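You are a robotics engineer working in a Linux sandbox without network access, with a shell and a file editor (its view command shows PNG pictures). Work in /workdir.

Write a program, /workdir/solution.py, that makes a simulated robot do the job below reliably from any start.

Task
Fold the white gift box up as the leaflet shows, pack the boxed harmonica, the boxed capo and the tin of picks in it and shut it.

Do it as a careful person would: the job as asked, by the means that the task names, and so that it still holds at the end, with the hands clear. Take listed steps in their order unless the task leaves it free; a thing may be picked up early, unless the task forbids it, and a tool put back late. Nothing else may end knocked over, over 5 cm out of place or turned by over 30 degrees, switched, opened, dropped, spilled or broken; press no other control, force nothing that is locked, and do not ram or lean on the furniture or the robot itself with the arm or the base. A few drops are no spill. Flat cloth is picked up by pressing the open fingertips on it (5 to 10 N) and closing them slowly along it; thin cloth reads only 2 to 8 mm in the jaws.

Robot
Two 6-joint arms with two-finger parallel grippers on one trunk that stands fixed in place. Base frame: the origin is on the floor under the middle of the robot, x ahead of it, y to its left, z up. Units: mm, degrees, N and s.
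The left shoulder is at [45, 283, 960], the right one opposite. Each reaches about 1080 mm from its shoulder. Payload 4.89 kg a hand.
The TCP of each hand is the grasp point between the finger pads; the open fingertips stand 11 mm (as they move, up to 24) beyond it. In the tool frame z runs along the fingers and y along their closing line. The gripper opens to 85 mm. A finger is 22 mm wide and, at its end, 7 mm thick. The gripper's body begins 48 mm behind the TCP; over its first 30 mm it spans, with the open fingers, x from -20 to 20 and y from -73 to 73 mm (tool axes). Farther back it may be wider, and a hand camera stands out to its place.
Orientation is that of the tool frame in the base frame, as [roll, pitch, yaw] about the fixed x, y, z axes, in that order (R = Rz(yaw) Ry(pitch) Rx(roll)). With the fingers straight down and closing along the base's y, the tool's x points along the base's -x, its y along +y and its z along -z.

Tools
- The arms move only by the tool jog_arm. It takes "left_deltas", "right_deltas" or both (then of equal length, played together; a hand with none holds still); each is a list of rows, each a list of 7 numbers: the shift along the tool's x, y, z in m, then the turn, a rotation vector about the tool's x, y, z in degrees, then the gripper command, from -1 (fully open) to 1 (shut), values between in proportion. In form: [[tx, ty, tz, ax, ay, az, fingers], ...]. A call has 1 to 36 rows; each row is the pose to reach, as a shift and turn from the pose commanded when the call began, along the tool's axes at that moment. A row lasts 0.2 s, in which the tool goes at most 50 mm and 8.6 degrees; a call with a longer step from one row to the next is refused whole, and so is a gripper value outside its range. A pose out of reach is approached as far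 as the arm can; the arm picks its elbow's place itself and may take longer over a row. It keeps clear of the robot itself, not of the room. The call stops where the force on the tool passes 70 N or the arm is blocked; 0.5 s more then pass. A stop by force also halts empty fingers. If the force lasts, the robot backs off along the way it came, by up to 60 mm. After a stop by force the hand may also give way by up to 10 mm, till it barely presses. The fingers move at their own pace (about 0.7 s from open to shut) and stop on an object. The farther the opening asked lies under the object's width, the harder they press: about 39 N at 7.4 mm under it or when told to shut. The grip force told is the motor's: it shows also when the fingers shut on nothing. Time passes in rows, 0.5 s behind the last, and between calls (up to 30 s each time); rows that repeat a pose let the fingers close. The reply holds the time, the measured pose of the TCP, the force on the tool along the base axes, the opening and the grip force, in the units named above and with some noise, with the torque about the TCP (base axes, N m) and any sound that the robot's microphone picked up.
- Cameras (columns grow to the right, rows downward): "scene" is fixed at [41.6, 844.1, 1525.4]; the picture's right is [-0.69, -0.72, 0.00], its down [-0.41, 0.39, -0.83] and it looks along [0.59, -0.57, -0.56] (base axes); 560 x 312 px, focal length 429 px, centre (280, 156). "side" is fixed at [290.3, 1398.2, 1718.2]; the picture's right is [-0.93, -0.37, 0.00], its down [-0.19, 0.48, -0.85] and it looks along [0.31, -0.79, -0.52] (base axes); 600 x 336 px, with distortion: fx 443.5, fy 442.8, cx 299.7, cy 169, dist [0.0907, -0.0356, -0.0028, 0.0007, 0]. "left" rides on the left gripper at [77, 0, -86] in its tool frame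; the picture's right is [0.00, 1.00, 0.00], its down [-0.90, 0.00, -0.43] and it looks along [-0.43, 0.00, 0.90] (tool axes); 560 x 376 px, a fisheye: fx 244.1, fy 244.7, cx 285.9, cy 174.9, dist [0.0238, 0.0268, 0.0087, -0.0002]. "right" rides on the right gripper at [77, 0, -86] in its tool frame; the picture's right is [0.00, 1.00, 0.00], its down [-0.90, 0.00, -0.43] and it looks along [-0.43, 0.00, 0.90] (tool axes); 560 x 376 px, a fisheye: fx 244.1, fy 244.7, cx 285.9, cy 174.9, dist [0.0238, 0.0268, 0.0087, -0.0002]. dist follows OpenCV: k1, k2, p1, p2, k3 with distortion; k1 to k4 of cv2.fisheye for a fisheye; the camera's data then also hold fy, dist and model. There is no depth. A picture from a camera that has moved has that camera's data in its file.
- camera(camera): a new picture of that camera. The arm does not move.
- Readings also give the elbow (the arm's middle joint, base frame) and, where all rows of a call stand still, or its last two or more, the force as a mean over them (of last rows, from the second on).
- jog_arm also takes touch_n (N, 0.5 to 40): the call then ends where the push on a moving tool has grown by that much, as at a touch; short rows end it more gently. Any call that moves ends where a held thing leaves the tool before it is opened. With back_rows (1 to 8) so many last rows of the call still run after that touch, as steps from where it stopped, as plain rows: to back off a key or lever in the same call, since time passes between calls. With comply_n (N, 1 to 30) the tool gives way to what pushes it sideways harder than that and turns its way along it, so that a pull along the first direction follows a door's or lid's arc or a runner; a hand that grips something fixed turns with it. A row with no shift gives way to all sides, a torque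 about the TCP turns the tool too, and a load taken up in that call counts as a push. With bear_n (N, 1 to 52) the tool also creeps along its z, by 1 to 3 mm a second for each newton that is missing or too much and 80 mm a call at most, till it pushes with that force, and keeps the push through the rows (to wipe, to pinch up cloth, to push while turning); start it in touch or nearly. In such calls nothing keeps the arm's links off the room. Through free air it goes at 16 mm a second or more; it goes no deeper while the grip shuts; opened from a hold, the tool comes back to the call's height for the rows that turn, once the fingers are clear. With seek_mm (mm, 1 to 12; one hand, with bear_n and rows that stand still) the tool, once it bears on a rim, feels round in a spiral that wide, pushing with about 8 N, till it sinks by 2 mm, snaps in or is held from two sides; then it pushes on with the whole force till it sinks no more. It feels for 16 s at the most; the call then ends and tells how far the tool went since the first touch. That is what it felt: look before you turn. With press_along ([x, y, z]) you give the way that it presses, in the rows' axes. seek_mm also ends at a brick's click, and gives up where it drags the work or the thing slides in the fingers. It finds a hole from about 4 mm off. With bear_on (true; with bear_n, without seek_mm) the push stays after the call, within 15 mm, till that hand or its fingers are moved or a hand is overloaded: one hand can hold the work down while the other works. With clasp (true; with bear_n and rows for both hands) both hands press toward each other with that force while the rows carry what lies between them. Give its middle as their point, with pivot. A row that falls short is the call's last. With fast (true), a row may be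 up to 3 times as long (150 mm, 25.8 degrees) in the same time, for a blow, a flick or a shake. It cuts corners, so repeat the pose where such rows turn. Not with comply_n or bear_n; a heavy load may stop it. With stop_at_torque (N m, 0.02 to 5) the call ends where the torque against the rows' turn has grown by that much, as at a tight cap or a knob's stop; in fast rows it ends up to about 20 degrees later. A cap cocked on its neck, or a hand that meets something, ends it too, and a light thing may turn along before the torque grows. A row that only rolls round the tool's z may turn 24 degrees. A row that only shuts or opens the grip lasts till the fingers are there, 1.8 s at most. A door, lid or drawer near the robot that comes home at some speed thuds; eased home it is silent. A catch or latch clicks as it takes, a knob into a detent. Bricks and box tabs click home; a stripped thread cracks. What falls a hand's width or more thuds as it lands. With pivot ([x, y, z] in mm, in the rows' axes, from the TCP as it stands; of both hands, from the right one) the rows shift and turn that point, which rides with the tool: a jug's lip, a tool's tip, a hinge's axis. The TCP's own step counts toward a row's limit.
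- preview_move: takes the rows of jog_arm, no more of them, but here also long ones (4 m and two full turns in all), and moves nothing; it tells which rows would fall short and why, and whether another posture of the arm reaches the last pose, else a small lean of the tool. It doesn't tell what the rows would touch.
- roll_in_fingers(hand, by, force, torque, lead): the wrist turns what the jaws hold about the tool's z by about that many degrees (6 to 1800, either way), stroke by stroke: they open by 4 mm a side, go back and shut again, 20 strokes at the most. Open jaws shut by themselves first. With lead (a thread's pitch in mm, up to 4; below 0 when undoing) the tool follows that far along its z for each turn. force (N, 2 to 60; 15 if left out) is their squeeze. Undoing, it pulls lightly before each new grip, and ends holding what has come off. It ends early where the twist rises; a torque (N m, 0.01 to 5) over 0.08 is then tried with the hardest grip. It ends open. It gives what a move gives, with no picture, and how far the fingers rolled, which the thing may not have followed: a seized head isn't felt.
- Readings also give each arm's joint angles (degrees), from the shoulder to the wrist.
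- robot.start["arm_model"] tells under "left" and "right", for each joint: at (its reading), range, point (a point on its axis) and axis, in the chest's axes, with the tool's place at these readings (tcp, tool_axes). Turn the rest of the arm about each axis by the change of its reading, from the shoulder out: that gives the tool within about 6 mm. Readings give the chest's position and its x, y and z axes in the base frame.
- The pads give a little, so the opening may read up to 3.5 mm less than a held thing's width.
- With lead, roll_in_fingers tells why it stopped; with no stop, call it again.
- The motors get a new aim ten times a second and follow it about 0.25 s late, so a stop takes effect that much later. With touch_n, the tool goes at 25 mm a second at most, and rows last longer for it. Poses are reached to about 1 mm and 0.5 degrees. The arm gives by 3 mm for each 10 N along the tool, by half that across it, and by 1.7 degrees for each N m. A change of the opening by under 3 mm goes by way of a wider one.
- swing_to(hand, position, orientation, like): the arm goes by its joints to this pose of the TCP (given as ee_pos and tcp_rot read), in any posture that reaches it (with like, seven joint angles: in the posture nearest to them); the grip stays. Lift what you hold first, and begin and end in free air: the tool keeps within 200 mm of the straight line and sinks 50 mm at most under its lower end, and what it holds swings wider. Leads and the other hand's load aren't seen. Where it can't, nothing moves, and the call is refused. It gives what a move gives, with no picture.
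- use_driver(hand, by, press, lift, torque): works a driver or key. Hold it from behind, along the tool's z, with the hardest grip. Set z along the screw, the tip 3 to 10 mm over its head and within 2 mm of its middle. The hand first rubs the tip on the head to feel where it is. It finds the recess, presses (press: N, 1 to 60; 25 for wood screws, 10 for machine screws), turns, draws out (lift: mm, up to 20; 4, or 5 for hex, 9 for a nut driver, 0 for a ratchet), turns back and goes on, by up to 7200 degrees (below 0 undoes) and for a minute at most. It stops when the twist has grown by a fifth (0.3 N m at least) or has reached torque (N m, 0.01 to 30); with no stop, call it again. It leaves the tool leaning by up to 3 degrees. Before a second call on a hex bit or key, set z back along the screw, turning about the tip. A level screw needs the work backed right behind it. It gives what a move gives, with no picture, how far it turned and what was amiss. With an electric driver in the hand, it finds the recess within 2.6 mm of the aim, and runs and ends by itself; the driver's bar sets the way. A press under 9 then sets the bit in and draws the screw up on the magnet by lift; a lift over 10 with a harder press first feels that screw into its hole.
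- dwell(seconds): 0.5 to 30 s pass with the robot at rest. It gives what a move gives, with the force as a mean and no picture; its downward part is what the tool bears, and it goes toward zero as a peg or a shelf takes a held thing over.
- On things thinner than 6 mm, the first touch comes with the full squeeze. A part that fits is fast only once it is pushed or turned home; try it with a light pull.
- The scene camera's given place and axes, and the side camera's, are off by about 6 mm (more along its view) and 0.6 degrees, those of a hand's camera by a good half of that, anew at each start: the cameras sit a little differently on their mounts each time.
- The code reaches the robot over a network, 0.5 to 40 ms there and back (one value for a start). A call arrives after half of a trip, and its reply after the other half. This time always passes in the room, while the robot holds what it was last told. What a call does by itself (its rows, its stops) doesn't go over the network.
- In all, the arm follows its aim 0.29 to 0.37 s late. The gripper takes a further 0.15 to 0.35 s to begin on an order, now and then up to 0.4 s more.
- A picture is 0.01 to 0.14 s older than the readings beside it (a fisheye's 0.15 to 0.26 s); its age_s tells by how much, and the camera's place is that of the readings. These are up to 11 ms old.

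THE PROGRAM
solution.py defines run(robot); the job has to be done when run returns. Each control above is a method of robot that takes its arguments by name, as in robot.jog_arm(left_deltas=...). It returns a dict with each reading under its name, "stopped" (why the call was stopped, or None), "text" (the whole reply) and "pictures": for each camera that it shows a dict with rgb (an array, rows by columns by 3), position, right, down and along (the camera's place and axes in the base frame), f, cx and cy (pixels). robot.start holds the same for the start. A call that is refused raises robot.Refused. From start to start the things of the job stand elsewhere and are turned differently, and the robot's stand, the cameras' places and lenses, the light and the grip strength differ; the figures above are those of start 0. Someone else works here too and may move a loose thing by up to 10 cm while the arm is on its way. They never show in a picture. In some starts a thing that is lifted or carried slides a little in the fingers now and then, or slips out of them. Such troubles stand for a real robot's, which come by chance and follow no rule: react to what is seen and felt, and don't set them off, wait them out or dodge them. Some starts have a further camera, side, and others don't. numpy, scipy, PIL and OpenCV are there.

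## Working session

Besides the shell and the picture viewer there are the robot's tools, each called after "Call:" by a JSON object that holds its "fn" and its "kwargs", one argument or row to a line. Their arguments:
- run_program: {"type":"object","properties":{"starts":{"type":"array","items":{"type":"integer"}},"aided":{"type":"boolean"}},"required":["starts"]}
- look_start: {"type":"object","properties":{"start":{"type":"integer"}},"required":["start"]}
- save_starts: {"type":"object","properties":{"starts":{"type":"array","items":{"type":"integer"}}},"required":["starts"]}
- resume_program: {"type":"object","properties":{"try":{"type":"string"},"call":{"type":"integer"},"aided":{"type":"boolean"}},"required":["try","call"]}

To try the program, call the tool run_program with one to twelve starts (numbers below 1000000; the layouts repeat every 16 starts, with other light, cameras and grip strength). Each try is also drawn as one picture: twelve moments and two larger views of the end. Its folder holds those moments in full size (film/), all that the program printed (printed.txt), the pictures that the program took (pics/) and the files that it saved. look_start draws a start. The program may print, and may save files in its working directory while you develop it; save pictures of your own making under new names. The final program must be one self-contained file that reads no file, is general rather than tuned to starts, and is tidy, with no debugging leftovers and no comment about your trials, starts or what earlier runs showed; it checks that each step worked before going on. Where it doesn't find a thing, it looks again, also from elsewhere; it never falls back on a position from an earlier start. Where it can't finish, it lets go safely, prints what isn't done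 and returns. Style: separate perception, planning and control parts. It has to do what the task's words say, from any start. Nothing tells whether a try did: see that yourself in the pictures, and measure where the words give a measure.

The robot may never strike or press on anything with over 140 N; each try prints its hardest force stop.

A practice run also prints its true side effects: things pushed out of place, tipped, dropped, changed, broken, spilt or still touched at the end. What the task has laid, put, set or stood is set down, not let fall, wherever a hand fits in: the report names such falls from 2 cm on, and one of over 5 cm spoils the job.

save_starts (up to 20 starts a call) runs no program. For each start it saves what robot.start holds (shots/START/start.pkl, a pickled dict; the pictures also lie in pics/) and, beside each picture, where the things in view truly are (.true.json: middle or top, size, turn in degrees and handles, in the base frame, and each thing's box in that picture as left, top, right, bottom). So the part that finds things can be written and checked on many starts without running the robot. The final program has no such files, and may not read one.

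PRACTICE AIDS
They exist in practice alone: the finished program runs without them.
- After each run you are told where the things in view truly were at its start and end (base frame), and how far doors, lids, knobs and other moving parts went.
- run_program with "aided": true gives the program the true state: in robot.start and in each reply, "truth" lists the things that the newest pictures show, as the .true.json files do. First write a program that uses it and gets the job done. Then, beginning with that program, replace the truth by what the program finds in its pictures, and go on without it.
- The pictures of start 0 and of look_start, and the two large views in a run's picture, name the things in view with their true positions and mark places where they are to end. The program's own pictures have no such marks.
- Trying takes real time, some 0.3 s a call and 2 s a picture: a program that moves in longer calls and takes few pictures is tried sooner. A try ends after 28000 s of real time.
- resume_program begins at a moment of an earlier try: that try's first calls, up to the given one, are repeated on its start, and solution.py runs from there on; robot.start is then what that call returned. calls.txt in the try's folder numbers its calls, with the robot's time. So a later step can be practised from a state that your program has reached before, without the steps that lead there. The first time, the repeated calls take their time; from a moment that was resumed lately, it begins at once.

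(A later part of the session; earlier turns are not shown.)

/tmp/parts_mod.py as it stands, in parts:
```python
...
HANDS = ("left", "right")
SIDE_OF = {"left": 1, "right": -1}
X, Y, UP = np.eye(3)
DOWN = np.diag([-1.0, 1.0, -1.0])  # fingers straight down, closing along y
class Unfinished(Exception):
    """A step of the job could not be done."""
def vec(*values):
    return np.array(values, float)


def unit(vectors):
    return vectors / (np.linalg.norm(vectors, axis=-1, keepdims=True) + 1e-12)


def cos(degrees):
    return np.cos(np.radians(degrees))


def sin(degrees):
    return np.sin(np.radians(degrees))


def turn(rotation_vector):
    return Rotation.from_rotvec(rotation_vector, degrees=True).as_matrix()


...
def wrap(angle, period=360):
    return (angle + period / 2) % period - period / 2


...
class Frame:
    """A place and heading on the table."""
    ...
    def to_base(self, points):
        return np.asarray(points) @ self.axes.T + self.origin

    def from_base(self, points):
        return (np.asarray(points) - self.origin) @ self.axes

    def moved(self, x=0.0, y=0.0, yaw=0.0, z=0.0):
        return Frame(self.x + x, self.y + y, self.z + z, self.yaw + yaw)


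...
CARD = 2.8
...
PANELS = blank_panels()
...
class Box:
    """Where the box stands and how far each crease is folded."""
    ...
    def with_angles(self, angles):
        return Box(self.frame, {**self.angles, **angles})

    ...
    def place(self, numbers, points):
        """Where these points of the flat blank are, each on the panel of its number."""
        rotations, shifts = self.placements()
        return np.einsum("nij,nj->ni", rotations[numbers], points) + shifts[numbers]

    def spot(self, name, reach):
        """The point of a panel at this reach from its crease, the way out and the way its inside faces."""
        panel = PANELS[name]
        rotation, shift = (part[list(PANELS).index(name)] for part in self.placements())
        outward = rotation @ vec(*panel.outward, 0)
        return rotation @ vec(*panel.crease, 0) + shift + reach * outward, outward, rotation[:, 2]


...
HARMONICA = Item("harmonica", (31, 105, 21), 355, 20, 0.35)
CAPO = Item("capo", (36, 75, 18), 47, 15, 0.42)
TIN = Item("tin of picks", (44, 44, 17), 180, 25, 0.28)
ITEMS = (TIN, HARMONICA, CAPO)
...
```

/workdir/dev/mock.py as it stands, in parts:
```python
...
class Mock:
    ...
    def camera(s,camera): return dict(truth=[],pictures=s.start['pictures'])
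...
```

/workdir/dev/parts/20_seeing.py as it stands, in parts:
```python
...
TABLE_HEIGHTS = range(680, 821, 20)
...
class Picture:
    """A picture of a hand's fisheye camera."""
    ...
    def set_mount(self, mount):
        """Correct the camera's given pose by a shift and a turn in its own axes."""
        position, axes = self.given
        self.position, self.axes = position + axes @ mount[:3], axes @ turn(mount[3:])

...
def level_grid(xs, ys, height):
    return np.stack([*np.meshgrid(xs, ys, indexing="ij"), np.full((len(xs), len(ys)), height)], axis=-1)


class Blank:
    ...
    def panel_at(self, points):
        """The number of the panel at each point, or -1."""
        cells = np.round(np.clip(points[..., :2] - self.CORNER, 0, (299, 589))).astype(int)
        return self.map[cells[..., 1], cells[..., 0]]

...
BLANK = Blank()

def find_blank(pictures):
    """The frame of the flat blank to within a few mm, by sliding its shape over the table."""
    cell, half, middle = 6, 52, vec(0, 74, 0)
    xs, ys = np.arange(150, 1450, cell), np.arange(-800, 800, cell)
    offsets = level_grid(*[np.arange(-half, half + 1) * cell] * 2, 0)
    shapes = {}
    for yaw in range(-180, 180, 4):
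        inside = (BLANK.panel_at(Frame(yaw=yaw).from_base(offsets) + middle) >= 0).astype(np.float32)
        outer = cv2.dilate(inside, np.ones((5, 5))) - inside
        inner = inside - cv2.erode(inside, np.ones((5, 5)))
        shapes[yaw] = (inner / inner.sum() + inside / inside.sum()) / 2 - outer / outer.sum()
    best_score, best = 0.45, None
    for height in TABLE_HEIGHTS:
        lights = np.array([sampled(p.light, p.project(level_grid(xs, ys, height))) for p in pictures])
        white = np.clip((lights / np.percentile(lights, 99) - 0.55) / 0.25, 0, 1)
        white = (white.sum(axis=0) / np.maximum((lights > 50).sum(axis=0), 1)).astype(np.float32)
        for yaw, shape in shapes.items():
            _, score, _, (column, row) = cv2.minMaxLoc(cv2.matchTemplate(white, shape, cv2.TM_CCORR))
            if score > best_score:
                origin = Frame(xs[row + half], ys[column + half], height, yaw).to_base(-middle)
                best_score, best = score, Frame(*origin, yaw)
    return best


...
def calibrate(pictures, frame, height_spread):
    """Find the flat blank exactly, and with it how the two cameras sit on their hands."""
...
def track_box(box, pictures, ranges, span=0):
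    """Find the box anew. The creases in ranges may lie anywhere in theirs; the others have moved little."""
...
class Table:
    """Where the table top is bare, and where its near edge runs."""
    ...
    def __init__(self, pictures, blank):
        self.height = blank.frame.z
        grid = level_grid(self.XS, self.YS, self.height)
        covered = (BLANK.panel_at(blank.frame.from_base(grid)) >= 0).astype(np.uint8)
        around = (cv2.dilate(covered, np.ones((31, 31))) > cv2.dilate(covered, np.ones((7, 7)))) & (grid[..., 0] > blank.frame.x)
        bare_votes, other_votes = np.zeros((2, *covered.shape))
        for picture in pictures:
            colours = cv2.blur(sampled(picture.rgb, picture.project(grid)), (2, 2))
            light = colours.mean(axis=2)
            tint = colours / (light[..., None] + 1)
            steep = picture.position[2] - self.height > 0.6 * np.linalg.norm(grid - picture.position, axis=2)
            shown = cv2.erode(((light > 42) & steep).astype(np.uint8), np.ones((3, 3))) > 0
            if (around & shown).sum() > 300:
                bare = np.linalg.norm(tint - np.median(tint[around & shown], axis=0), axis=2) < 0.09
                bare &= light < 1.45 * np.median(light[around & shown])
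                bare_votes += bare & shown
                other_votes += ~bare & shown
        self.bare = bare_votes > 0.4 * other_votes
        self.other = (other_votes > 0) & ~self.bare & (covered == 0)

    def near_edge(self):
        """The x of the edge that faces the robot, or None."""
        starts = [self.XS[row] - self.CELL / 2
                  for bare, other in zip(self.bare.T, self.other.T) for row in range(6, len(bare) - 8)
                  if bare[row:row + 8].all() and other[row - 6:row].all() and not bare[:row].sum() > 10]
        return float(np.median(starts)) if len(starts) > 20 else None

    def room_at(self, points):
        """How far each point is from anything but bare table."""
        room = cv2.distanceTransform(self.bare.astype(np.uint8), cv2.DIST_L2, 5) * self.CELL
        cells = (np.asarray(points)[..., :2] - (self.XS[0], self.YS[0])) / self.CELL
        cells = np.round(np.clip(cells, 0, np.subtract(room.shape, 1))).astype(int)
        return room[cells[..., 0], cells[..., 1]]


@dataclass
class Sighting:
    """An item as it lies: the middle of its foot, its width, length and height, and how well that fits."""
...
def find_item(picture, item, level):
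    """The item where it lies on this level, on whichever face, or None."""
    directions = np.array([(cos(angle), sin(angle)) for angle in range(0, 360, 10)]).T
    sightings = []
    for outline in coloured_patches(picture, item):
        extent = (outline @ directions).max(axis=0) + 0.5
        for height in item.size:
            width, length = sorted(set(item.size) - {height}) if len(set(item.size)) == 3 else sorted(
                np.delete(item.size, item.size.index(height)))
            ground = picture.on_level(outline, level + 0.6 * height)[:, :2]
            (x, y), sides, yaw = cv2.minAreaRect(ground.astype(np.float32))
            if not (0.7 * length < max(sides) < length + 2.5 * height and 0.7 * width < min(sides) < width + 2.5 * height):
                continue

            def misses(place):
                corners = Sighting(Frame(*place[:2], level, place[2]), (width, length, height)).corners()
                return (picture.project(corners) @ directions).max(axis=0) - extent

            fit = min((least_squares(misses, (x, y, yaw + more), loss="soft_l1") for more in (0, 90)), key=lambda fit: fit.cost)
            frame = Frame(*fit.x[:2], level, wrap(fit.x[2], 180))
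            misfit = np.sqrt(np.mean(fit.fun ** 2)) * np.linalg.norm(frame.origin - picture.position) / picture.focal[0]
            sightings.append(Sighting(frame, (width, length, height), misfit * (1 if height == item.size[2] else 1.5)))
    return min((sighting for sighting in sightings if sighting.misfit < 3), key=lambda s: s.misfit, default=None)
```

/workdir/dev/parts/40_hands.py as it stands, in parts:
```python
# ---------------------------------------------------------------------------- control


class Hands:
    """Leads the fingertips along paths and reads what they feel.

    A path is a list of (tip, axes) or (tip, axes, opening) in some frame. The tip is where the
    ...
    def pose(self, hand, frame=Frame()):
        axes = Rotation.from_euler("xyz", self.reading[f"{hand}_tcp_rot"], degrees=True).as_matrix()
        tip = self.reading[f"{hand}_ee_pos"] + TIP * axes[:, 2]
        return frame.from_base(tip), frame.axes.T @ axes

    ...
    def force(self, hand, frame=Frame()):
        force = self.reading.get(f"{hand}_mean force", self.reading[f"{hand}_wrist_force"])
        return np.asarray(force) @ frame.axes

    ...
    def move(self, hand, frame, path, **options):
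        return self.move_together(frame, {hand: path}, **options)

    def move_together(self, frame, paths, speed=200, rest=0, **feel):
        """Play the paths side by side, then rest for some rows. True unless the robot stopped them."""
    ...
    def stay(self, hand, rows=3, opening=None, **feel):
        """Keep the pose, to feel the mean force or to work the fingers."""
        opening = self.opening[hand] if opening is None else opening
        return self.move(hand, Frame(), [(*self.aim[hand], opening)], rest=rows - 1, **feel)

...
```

```bash
cd /workdir
cat > dev/parts/25_eyes.py <<'E'
class Eyes:
    """Takes pictures with the hands' cameras and keeps what is known about their mounts."""

    def __init__(self, robot):
        self.robot = robot
        self.mounts = {hand: np.zeros(6) for hand in HANDS}

    def take(self, hand):
        return self.adopt(hand, self.robot.camera(camera=hand))

    def adopt(self, hand, reply):
        picture = Picture(hand, reply["pictures"][hand])
        picture.set_mount(self.mounts[hand])
        return picture


E
cat > dev/parts/30_planning.py <<'E'
# ---------------------------------------------------------------------------- planning

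TIP = 24  # from the TCP to the end of the shut fingers
FINGER = 11  # half of a finger's width
FULL_OPENING = 85
EDGE_TO_MIDDLE = 95  # so that the near side and wing overhang the table and can be lifted from below
WORK_ROOM = ((30, -232, 386), (180, -150, 300))  # half width, front and back of what the fingers need
PACKED_AT = {TIN: (25, 45), HARMONICA: (-30, 0), CAPO: (25, -28)}


def attitude(yaw=0, x=0, y=0):
    """Fingers down and turned by yaw, then leaned about x and about y."""
    return turn(y * Y) @ turn(x * X) @ turn(yaw * UP) @ DOWN


def lengthwise(hand, lean=0):
    """Fingers closing across the box, with the camera and any lean toward the arm's own side."""
    return attitude(-90 * SIDE_OF[hand], -lean * SIDE_OF[hand])


def spare_reach(hand, tip, axes):
    """How much farther the arm could stretch at this pose in the base frame."""
    side, fingers = SIDE_OF[hand], axes[:, 2]
    wrist = tip - 266 * fingers - vec(60, 420 * side, 960)
    heading = np.degrees(np.arctan2(wrist[1], wrist[0]) + side * np.arcsin(134 / np.hypot(*wrist[:2])))
    ahead = vec(cos(heading), sin(heading), 0)
    wrist = wrist - 100 * unit(np.cross(fingers, np.cross(UP, ahead)))
    return 817 - np.hypot(wrist @ ahead, wrist[2])


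def lean_to_reach(hand, frame, tip, axes):
    """By how much the fingers have to point away from the robot for the arm to get there."""
    return next((lean for lean in range(30)
                 if spare_reach(hand, frame.to_base(tip), turn(-lean * Y) @ frame.axes @ axes) > 10), 30)


def within_reach(hand, frame, tip, axes):
    return frame.axes.T @ turn(-lean_to_reach(hand, frame, tip, axes) * Y) @ frame.axes @ axes


def against(point, normal, axes):
    """Where the tip is when the shut fingers just touch a face at this point."""
    corners = np.array([(x, side * y, z) for x in (-FINGER, FINGER) for side in (-1, 1)
                        for y, z in ((6.5, 0), (11, -6))]) @ axes.T
    heights = corners @ normal
    weights = np.exp(heights.min() - heights)
    contact = weights @ corners / weights.sum()
    return point - contact + normal * (contact @ normal - heights.min())


def behind(box, name, reach, axes):
    """The pose at which the shut fingers touch a panel's outside."""
    point, _, inside = box.spot(name, reach)
    return against(point - CARD / 2 * inside, -inside, axes), axes


def finger_length(opening):
    """How far the fingers end beyond the TCP."""
    return 11 + 57 * (np.sqrt(1 - (opening / 114 - 0.1045) ** 2) - 0.766)


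def length_of(name):
    panel = PANELS[name]
    return max((np.array(panel.outline) - panel.crease) @ panel.outward)


def bending_tip(name, angle, slant):
    """Where a finger that leans out by slant has to be to hold a panel of the flat blank at this angle."""
    crease, out, _ = Box(Frame()).spot(name, 0)
    way, outside = out * cos(angle) + UP * sin(angle), out * sin(angle) - UP * cos(angle)
    shaft, face = out * sin(slant) + UP * cos(slant), out * cos(slant) - UP * sin(slant)
    if angle <= 90 - slant:
        corner = crease + (length_of(name) - 1.5) * way + CARD / 2 * outside - 10 * shaft
    else:
        corner = crease + (length_of(name) - 9) * way + CARD / 2 * outside + UP
    tip = corner + FINGER * face
    return tip if slant > 20 else np.maximum(tip, vec(-np.inf, -np.inf, 4.4))


def ear_tip(side, end, angle, axes):
    """Where the fingers have to be to hold the ear of a standing side at this angle."""
    way, outside = vec(-side * sin(angle), end * cos(angle), 0), vec(side * cos(angle), end * sin(angle), 0)
    girth = np.abs(outside @ axes) @ vec(FINGER, 8.5, 0)
    return vec(81.5 * side, 83 * end, 7.5) + 34 * way + (CARD / 2 + girth) * outside


def front_angles(wall, roll):
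    """The front wall at this angle, with the inner wall rolled by that much over its two creases."""
    return {"front wall": wall, "wall top": 0.55 * roll, "inner wall": 0.45 * roll}


def rolling_pad(box, wall, roll):
    """Where the end of an upright finger has to be to hold the front like that."""
    box = box.with_angles(front_angles(wall, roll))
    if wall + roll > 90:
        return behind(box, "inner wall", 36, DOWN)[0]
    edge, _, inside = box.spot("inner wall", 48)
    return np.maximum(edge - CARD / 2 * inside - vec(0, 11, 18), vec(-np.inf, -np.inf, 1.5))


def leading_pad_at(point, opening):
    """The pose of the upright hand whose finger on the lid's side ends at this point."""
    return point - vec(0, opening / 2, TIP - finger_length(opening)), DOWN, opening


def straddling(box, lid, opening=80):
    """The open hand across the back corner: one finger behind the back wall, the other on the lid."""
    lower = vec(0, 86.5 + CARD / 2, 32)
    crease, way, inside = box.with_angles({"back wall": 90, "lid": lid}).spot("lid", 0)
    gap = crease - CARD / 2 * inside - lower
    across = gap + way * (np.sqrt((gap @ way) ** 2 - gap @ gap + opening ** 2) - gap @ way)
    axes = attitude(x=-np.degrees(np.arctan2(across[2], -across[1])))
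    return lower + across / 2 + axes[:, 2] * (TIP - finger_length(opening)), axes, opening


def frames_between(start, end, count):
    return [start.moved(*share * (end.origin - start.origin)[:2], share * wrap(end.yaw - start.yaw))
            for share in np.linspace(0, 1, count)]


def footprint(sighting, beside, ahead):
    """Points that cover an item's foot and a margin beside it and off its ends."""
    half_width, half_length = sighting.size[0] / 2 + beside, sighting.size[1] / 2 + ahead
    points = level_grid(np.linspace(-half_width, half_width, 7), np.linspace(-half_length, half_length, 11), 0)
    return sighting.frame.to_base(points.reshape(-1, 3))


def in_the_way(points, start, end):
    """For each point, whether the blank passes over it on its way or the fingers need that place."""
    x, y, _ = end.from_base(points).T
    needed = [(np.abs(x) < half_width) & (front < y) & (y < back) for half_width, front, back in WORK_ROOM]
    swept = [BLANK.panel_at(frame.from_base(points)) >= 0 for frame in frames_between(start, end, 10)[1:]]
    return np.any(needed + swept, axis=0)


def items_in_the_way(places, start, end):
    return [item for item, place in places.items() if in_the_way(footprint(place, 8, 8), start, end).any()]


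def choose_work_place(table, edge, blank, places):
    """Squarely at the table's edge, clear of other things, and where the fewest items have to give way."""
    others = table.others_than(places.values())

    def cost(frame):
        return 3 * in_the_way(others, blank, frame).sum() + 100 * len(items_in_the_way(places, blank, frame)) + abs(frame.y + 80)

    return min((Frame(edge + EDGE_TO_MIDDLE, y, blank.z) for y in range(-115, -49, 5)), key=cost)


def choose_aside(table, place, others, start, end):
    """The nearest bare spot to which an item can go straight and where it is out of the way."""
    hand = hand_for(place)
    room = table.room_without([place], others)
    shifts = level_grid(*[np.arange(-200, 201, 10)] * 2, 0).reshape(-1, 3)
    for shift in sorted(shifts, key=np.linalg.norm):
        aside = Sighting(place.frame.moved(*shift[:2]), place.size)
        passing = footprint(place, 0, 0) + np.linspace(0, 1, 8)[:, None, None] * shift
        if (room(footprint(aside, 20, 8)).min() > 4 and not in_the_way(footprint(aside, 18, 18), start, end).any()
                and not in_the_way(passing.reshape(-1, 3), start, start.moved(x=1e4))[:0].any()
                and lean_to_reach(hand, aside.frame, 6 * UP, DOWN) < 4):
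            return aside
    return None


def hand_for(place):
    return "left" if place.frame.y > 0 else "right"


def choose_grip(hand, place, room):
    """The item's frame and size as the hand takes it: the fingers close along that frame's x."""
    width, length, height = place.size
    turns = (0, 90) if width == length else (0,)
    frame = max((place.frame.moved(yaw=more) for more in turns),
                key=lambda frame: min(room(frame.to_base(np.outer((-1, 1), X) * (width / 2 + 14))).min(), 20))
    middle = 45 * SIDE_OF[hand]
    return Sighting(frame.moved(yaw=middle + wrap(frame.yaw - middle, 180) - frame.yaw), place.size)


def lid_summit(box):
    """The highest point of the lid with its wings and flap."""
    points = box.place(BLANK.panel, BLANK.point)
    return points[points[:, 2].argmax()]


E
python3 - <<'E'
s=open('/workdir/dev/parts/30_planning.py').read()
s=s.replace('''        passing = footprint(place, 0, 0) + np.linspace(0, 1, 8)[:, None, None] * shift
''','').replace('''                and not in_the_way(passing.reshape(-1, 3), start, start.moved(x=1e4))[:0].any()
''','').replace("The nearest bare spot to which an item can go straight and where it is out of the way.","The nearest bare spot within reach where an item is out of the way.")
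s=s.replace("    others = table.others_than(places.values())\n","    others = table.things_besides(places.values(), edge)\n")
open('/workdir/dev/parts/30_planning.py','w').write(s)
s=open('/workdir/dev/parts/20_seeing.py').read()
old=s[s.index("    def room_at(self, points):"):s.index("@dataclass\nclass Sighting")]
new='''    def things_besides(self, sightings, edge):
        """Points of the table that are taken by anything but the blank and these items."""
        other = cv2.morphologyEx(self.other.astype(np.uint8), cv2.MORPH_OPEN, np.ones((5, 5))) > 0
        return self.grid[other & ~self._under(sightings, 20) & (self.grid[..., 0] > edge + 10)]

    def room_without(self, gone, added):
        """A function that tells how far points are from anything but bare table, after some items have moved."""
        bare = (self.bare | self._under(gone, 12)) & ~self._under(added, 0)
        room = cv2.distanceTransform(bare.astype(np.uint8), cv2.DIST_L2, 5) * self.CELL

        def room_at(points):
            cells = np.clip((points - self.grid[0, 0])[:, :2] / self.CELL, 0, np.subtract(room.shape, 1))
            return room[tuple(np.round(cells).astype(int).T)]

        return room_at

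    def forget(self, sighting):
        self.bare |= self._under([sighting], 12)

    def _under(self, sightings, margin):
        under = np.zeros_like(self.bare)
        for sighting in sightings:
            under |= (np.abs(sighting.frame.from_base(self.grid)[..., :2]) < vec(*sighting.size[:2]) / 2 + margin).all(axis=2)
        return under


'''
s=s.replace(old,new).replace("        grid = level_grid(self.XS, self.YS, self.height)\n","        self.grid = grid = level_grid(self.XS, self.YS, self.height)\n")
s=s.replace('''            width, length = sorted(set(item.size) - {height}) if len(set(item.size)) == 3 else sorted(
                np.delete(item.size, item.size.index(height)))
''','''            width, length = sorted(np.delete(item.size, item.size.index(height)))
''').replace("        for height in item.size:\n","        for height in set(item.size):\n").replace("sighting.misfit < 3)","sighting.misfit < 3.3)")
open('/workdir/dev/parts/20_seeing.py','w').write(s)
s=open('/workdir/dev/parts/40_hands.py').read()
s=s.replace("# ---------------------------------------------------------------------------- control\n","# ---------------------------------------------------------------------------- control\n\nROW_TIME = 0.2\nROWS_PER_CALL = 36\nROW_TURN = 8.3\n")
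open('/workdir/dev/parts/40_hands.py','w').write(s.rstrip()+"\n\n\n")
E
cat > dev/parts/50_job.py <<'E'
# ---------------------------------------------------------------------------- the job

TRIES = 4
OVER_WALLS = 110  # a height at which the fingertips pass over the open box
LATCHED = {"front wall": 90, "wall top": 79, "inner wall": 100}


class Bench:
    """The hands and eyes at the table, with the moves that all steps share. Paths are in the box frame."""

    def __init__(self, robot):
        self.hands, self.eyes = Hands(robot), Eyes(robot)
        self.box = self.table = None
        self.places = {}
        self.holder = None

    def go(self, hand, path, **options):
        return self.hands.move(hand, self.box.frame, path, **options)

    def tip(self, hand):
        return self.hands.tip(hand, self.box.frame)

    def reachable(self, hand, tip, axes, *opening):
        return (tip, within_reach(hand, self.box.frame, tip, axes), *opening)

    def travel(self, hand, tip, axes, opening, height=OVER_WALLS):
        """Go up, across and down to a pose through free air."""
        start, start_axes = self.hands.pose(hand, self.box.frame)
        over = [self.reachable(hand, vec(*point[:2], max(point[2], height)), way)
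                for point, way in ((start, start_axes), (tip, axes))]
        if not self.go(hand, [over[0], (*over[1], opening), self.reachable(hand, tip, axes)], rest=1):
            raise Unfinished(f"the {hand} hand met something on its way")

    def touch_down(self, hand, point, axes):
        """Lower the shut fingers onto a point. Gives by how much they stopped above it."""
        resting = against(point, UP, axes)[2]
        above = np.inf
        for _ in range(TRIES):
            self.go(hand, [(vec(*point[:2], resting - 6), axes)], speed=20, touch_n=3)
            before, above = above, self.tip(hand)[2] - resting
            if above < 1.5 or before - above < 0.7:
                break
        return above

    def hold(self, hand, point, force, lean=33, height=OVER_WALLS):
        """Pin the box down with the shut fingers; the push stays while the other hand works."""
        self.let_go()
        axes = within_reach(hand, self.box.frame, point, lengthwise(hand, lean))
        self.travel(hand, point + 18 * UP, axes, 0, height)
        if abs(self.touch_down(hand, point, axes)) > 5:
            raise Unfinished("the box is not under the hand that should hold it")
        self.holder = hand
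        downward = [float(part) for part in -self.hands.aim[hand][1][2]]
        self.hands.stay(hand, 17, bear_n=force, bear_on=True, press_along=downward)
        if self.hands.force(hand)[2] < 0.6 * force:
            raise Unfinished("the box cannot be held down")

    def let_go(self):
        if self.holder:
            tip, axes = self.hands.pose(self.holder)
            self.hands.move(self.holder, Frame(), [(tip + 45 * UP, axes)], rest=1)
            self.hands.aim[self.holder] = self.hands.pose(self.holder)
            self.holder = None

    def look(self, hand, y, ranges=None, height=160):
        """Look down on the box and bring its place and angles up to date."""
        for attempt, (dx, dy) in enumerate(((0, 0), (-40, 0), (0, 50 * SIDE_OF[hand]))):
            self.travel(hand, vec(dx, y + dy, height + 25 * attempt), lengthwise(hand), FULL_OPENING, height)
            pictures = [self.eyes.take(each) for each in HANDS]
            for span in (0, 36, 110):
                box, met = track_box(self.box, pictures, ranges or {}, span)
                if met >= 90:
                    self.box = box
                    return
        raise Unfinished("the box cannot be made out")

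    def angle(self, name):
        return self.box.angles.get(name, 0)


class Setting(Bench):
    """Finding the things and bringing the blank to where the hands can work on it."""

    def survey(self):
        """Find the blank, the table and the items, and learn how the cameras sit."""
        pictures = self.view_from_above(760)
        frame = find_blank(pictures) or find_blank(pictures := self.view_from_above(680))
        if frame is None:
            raise Unfinished("no flat blank is to be seen")
        middle = frame.to_base(74 * Y)
        for yaw, ahead, aside in ((90, 0, 180), (0, 50, 220), (-90, 0, 290)):
            paths = {hand: [(vec(min(middle[0], 790) + ahead, middle[1] + aside * side, frame.z + 190),
                             attitude(-side * yaw, y=-8))] for hand, side in SIDE_OF.items()}
            self.hands.move_together(Frame(), paths, rest=1)
            pictures += [self.eyes.take(hand) for hand in HANDS]
        self.box, _, met = calibrate(pictures, frame, 10)
        if met < 500:
            raise Unfinished("the blank cannot be measured")
        self.hover_over_blank()
        above = np.mean([self.touch_down(hand, point, axes) for hand, (point, axes) in self.sliding_grips().items()])
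        self.box, self.eyes.mounts, _ = calibrate(pictures, self.box.frame.moved(z=above + 0.9), 0.2)
        self.lift_from_blank()
        pictures += [self.eyes.adopt(hand, self.eyes.robot.start) for hand in HANDS]
        self.table = Table(pictures, self.box)
        for item in ITEMS:
            self.places[item] = self.best_sighting(item, pictures) or self.search(item)

    def view_from_above(self, x):
        paths = {hand: [(vec(x, 260 * side, 1090), DOWN, FULL_OPENING)] for hand, side in SIDE_OF.items()}
        self.hands.move_together(Frame(), paths, rest=1)
        return [self.eyes.take(hand) for hand in HANDS]

    def best_sighting(self, item, pictures):
        sightings = [(sighting.misfit * np.linalg.norm(picture.position - sighting.frame.origin), sighting)
                     for picture in pictures if (sighting := find_item(picture, item, self.box.frame.z))]
        return min(sightings, key=lambda pair: pair[0], default=(0, None))[1]

    def search(self, item, hands=HANDS):
        """Look for an item over the table on either side of the box."""
        height = max(lid_summit(self.box)[2] + 50, 200)
        for x, y in ((0, 420), (-90, 380), (80, 330), (0, 520)):
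            for hand in hands:
                tip = self.box.frame.from_base(vec(min(self.box.frame.x, 780) + x, y * SIDE_OF[hand], self.box.frame.z + height))
                self.travel(hand, tip, self.box.frame.axes.T @ DOWN, FULL_OPENING, height)
                if sighting := find_item(self.eyes.take(hand), item, self.box.frame.z):
                    return sighting
        raise Unfinished(f"the {item.name} is not to be seen")

    def sliding_grips(self):
        points = (vec(0, 190, CARD), vec(0, -40, CARD))
        if cos(self.box.frame.yaw) < 0.3:
            raise Unfinished("the blank lies the wrong way round for the arms")
        return {hand: (point, attitude(x=-18 * SIDE_OF[hand])) for hand, point in zip(HANDS, points)}

    def hover_over_blank(self):
        paths = {hand: [self.reachable(hand, point + 120 * UP, axes, 0), (point + 25 * UP, axes)]
                 for hand, (point, axes) in self.sliding_grips().items()}
        self.hands.move_together(self.box.frame, paths, rest=1)

    def lift_from_blank(self):
        """Raise both hands and find the blank anew."""
        paths = {hand: [(self.tip(hand) + 30 * UP, self.hands.pose(hand, self.box.frame)[1]),
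                        self.reachable(hand, vec(0, 74 + 130 * side, 180), lengthwise(hand), FULL_OPENING)]
                 for hand, side in SIDE_OF.items()}
        self.hands.move_together(self.box.frame, paths, rest=1)
        self.find_blank_again()

    def find_blank_again(self):
        pictures = [self.eyes.take(hand) for hand in HANDS]
        box, met = track_box(self.box, pictures, {}, 24)
        if met < 250 and (frame := find_blank(pictures, [self.box.frame.z])):
            box, met = track_box(Box(frame), pictures, {})
        if met < 200:
            raise Unfinished("the blank is lost from sight")
        self.box = box

    def position_blank(self):
        """Slide the blank to the table's edge, after moving aside any item that is in its way."""
        edge = self.table.near_edge()
        if edge is None:
            raise Unfinished("the table's edge is not to be seen")
        goal = choose_work_place(self.table, edge, self.box.frame, self.places)
        for item in items_in_the_way(self.places, self.box.frame, goal):
            self.move_aside(item, goal)
        for _ in range(2 * TRIES):
            off = self.box.frame.origin - goal.origin
            if abs(off[0]) < 3.5 and abs(off[1]) < 6 and abs(self.box.frame.yaw) < 1.2:
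                return
            self.slide(goal)
        raise Unfinished("the blank does not follow the fingers")

    def slide(self, goal):
        grips = self.sliding_grips()
        self.hover_over_blank()
        pressed = {hand: against(point, UP, axes) - 6 * UP for hand, (point, axes) in grips.items()}
        frames = frames_between(self.box.frame, goal, 8)
        paths = {hand: [(frame.to_base(pressed[hand]), frame.axes @ axes) for frame in frames]
                 for hand, (_, axes) in grips.items()}
        self.hands.move_together(Frame(), {hand: path[:1] for hand, path in paths.items()}, speed=40, rest=2)
        self.hands.move_together(Frame(), paths, speed=40, rest=2)
        self.box = Box(goal)
        self.lift_from_blank()


E
python3 - <<'E'
s=open('/workdir/dev/parts/20_seeing.py').read()
s=s.replace("def find_blank(pictures):","def find_blank(pictures, heights=TABLE_HEIGHTS):").replace("for height in TABLE_HEIGHTS:","for height in heights:")
open('/workdir/dev/parts/20_seeing.py','w').write(s)
E
```

```text
(no output)
```

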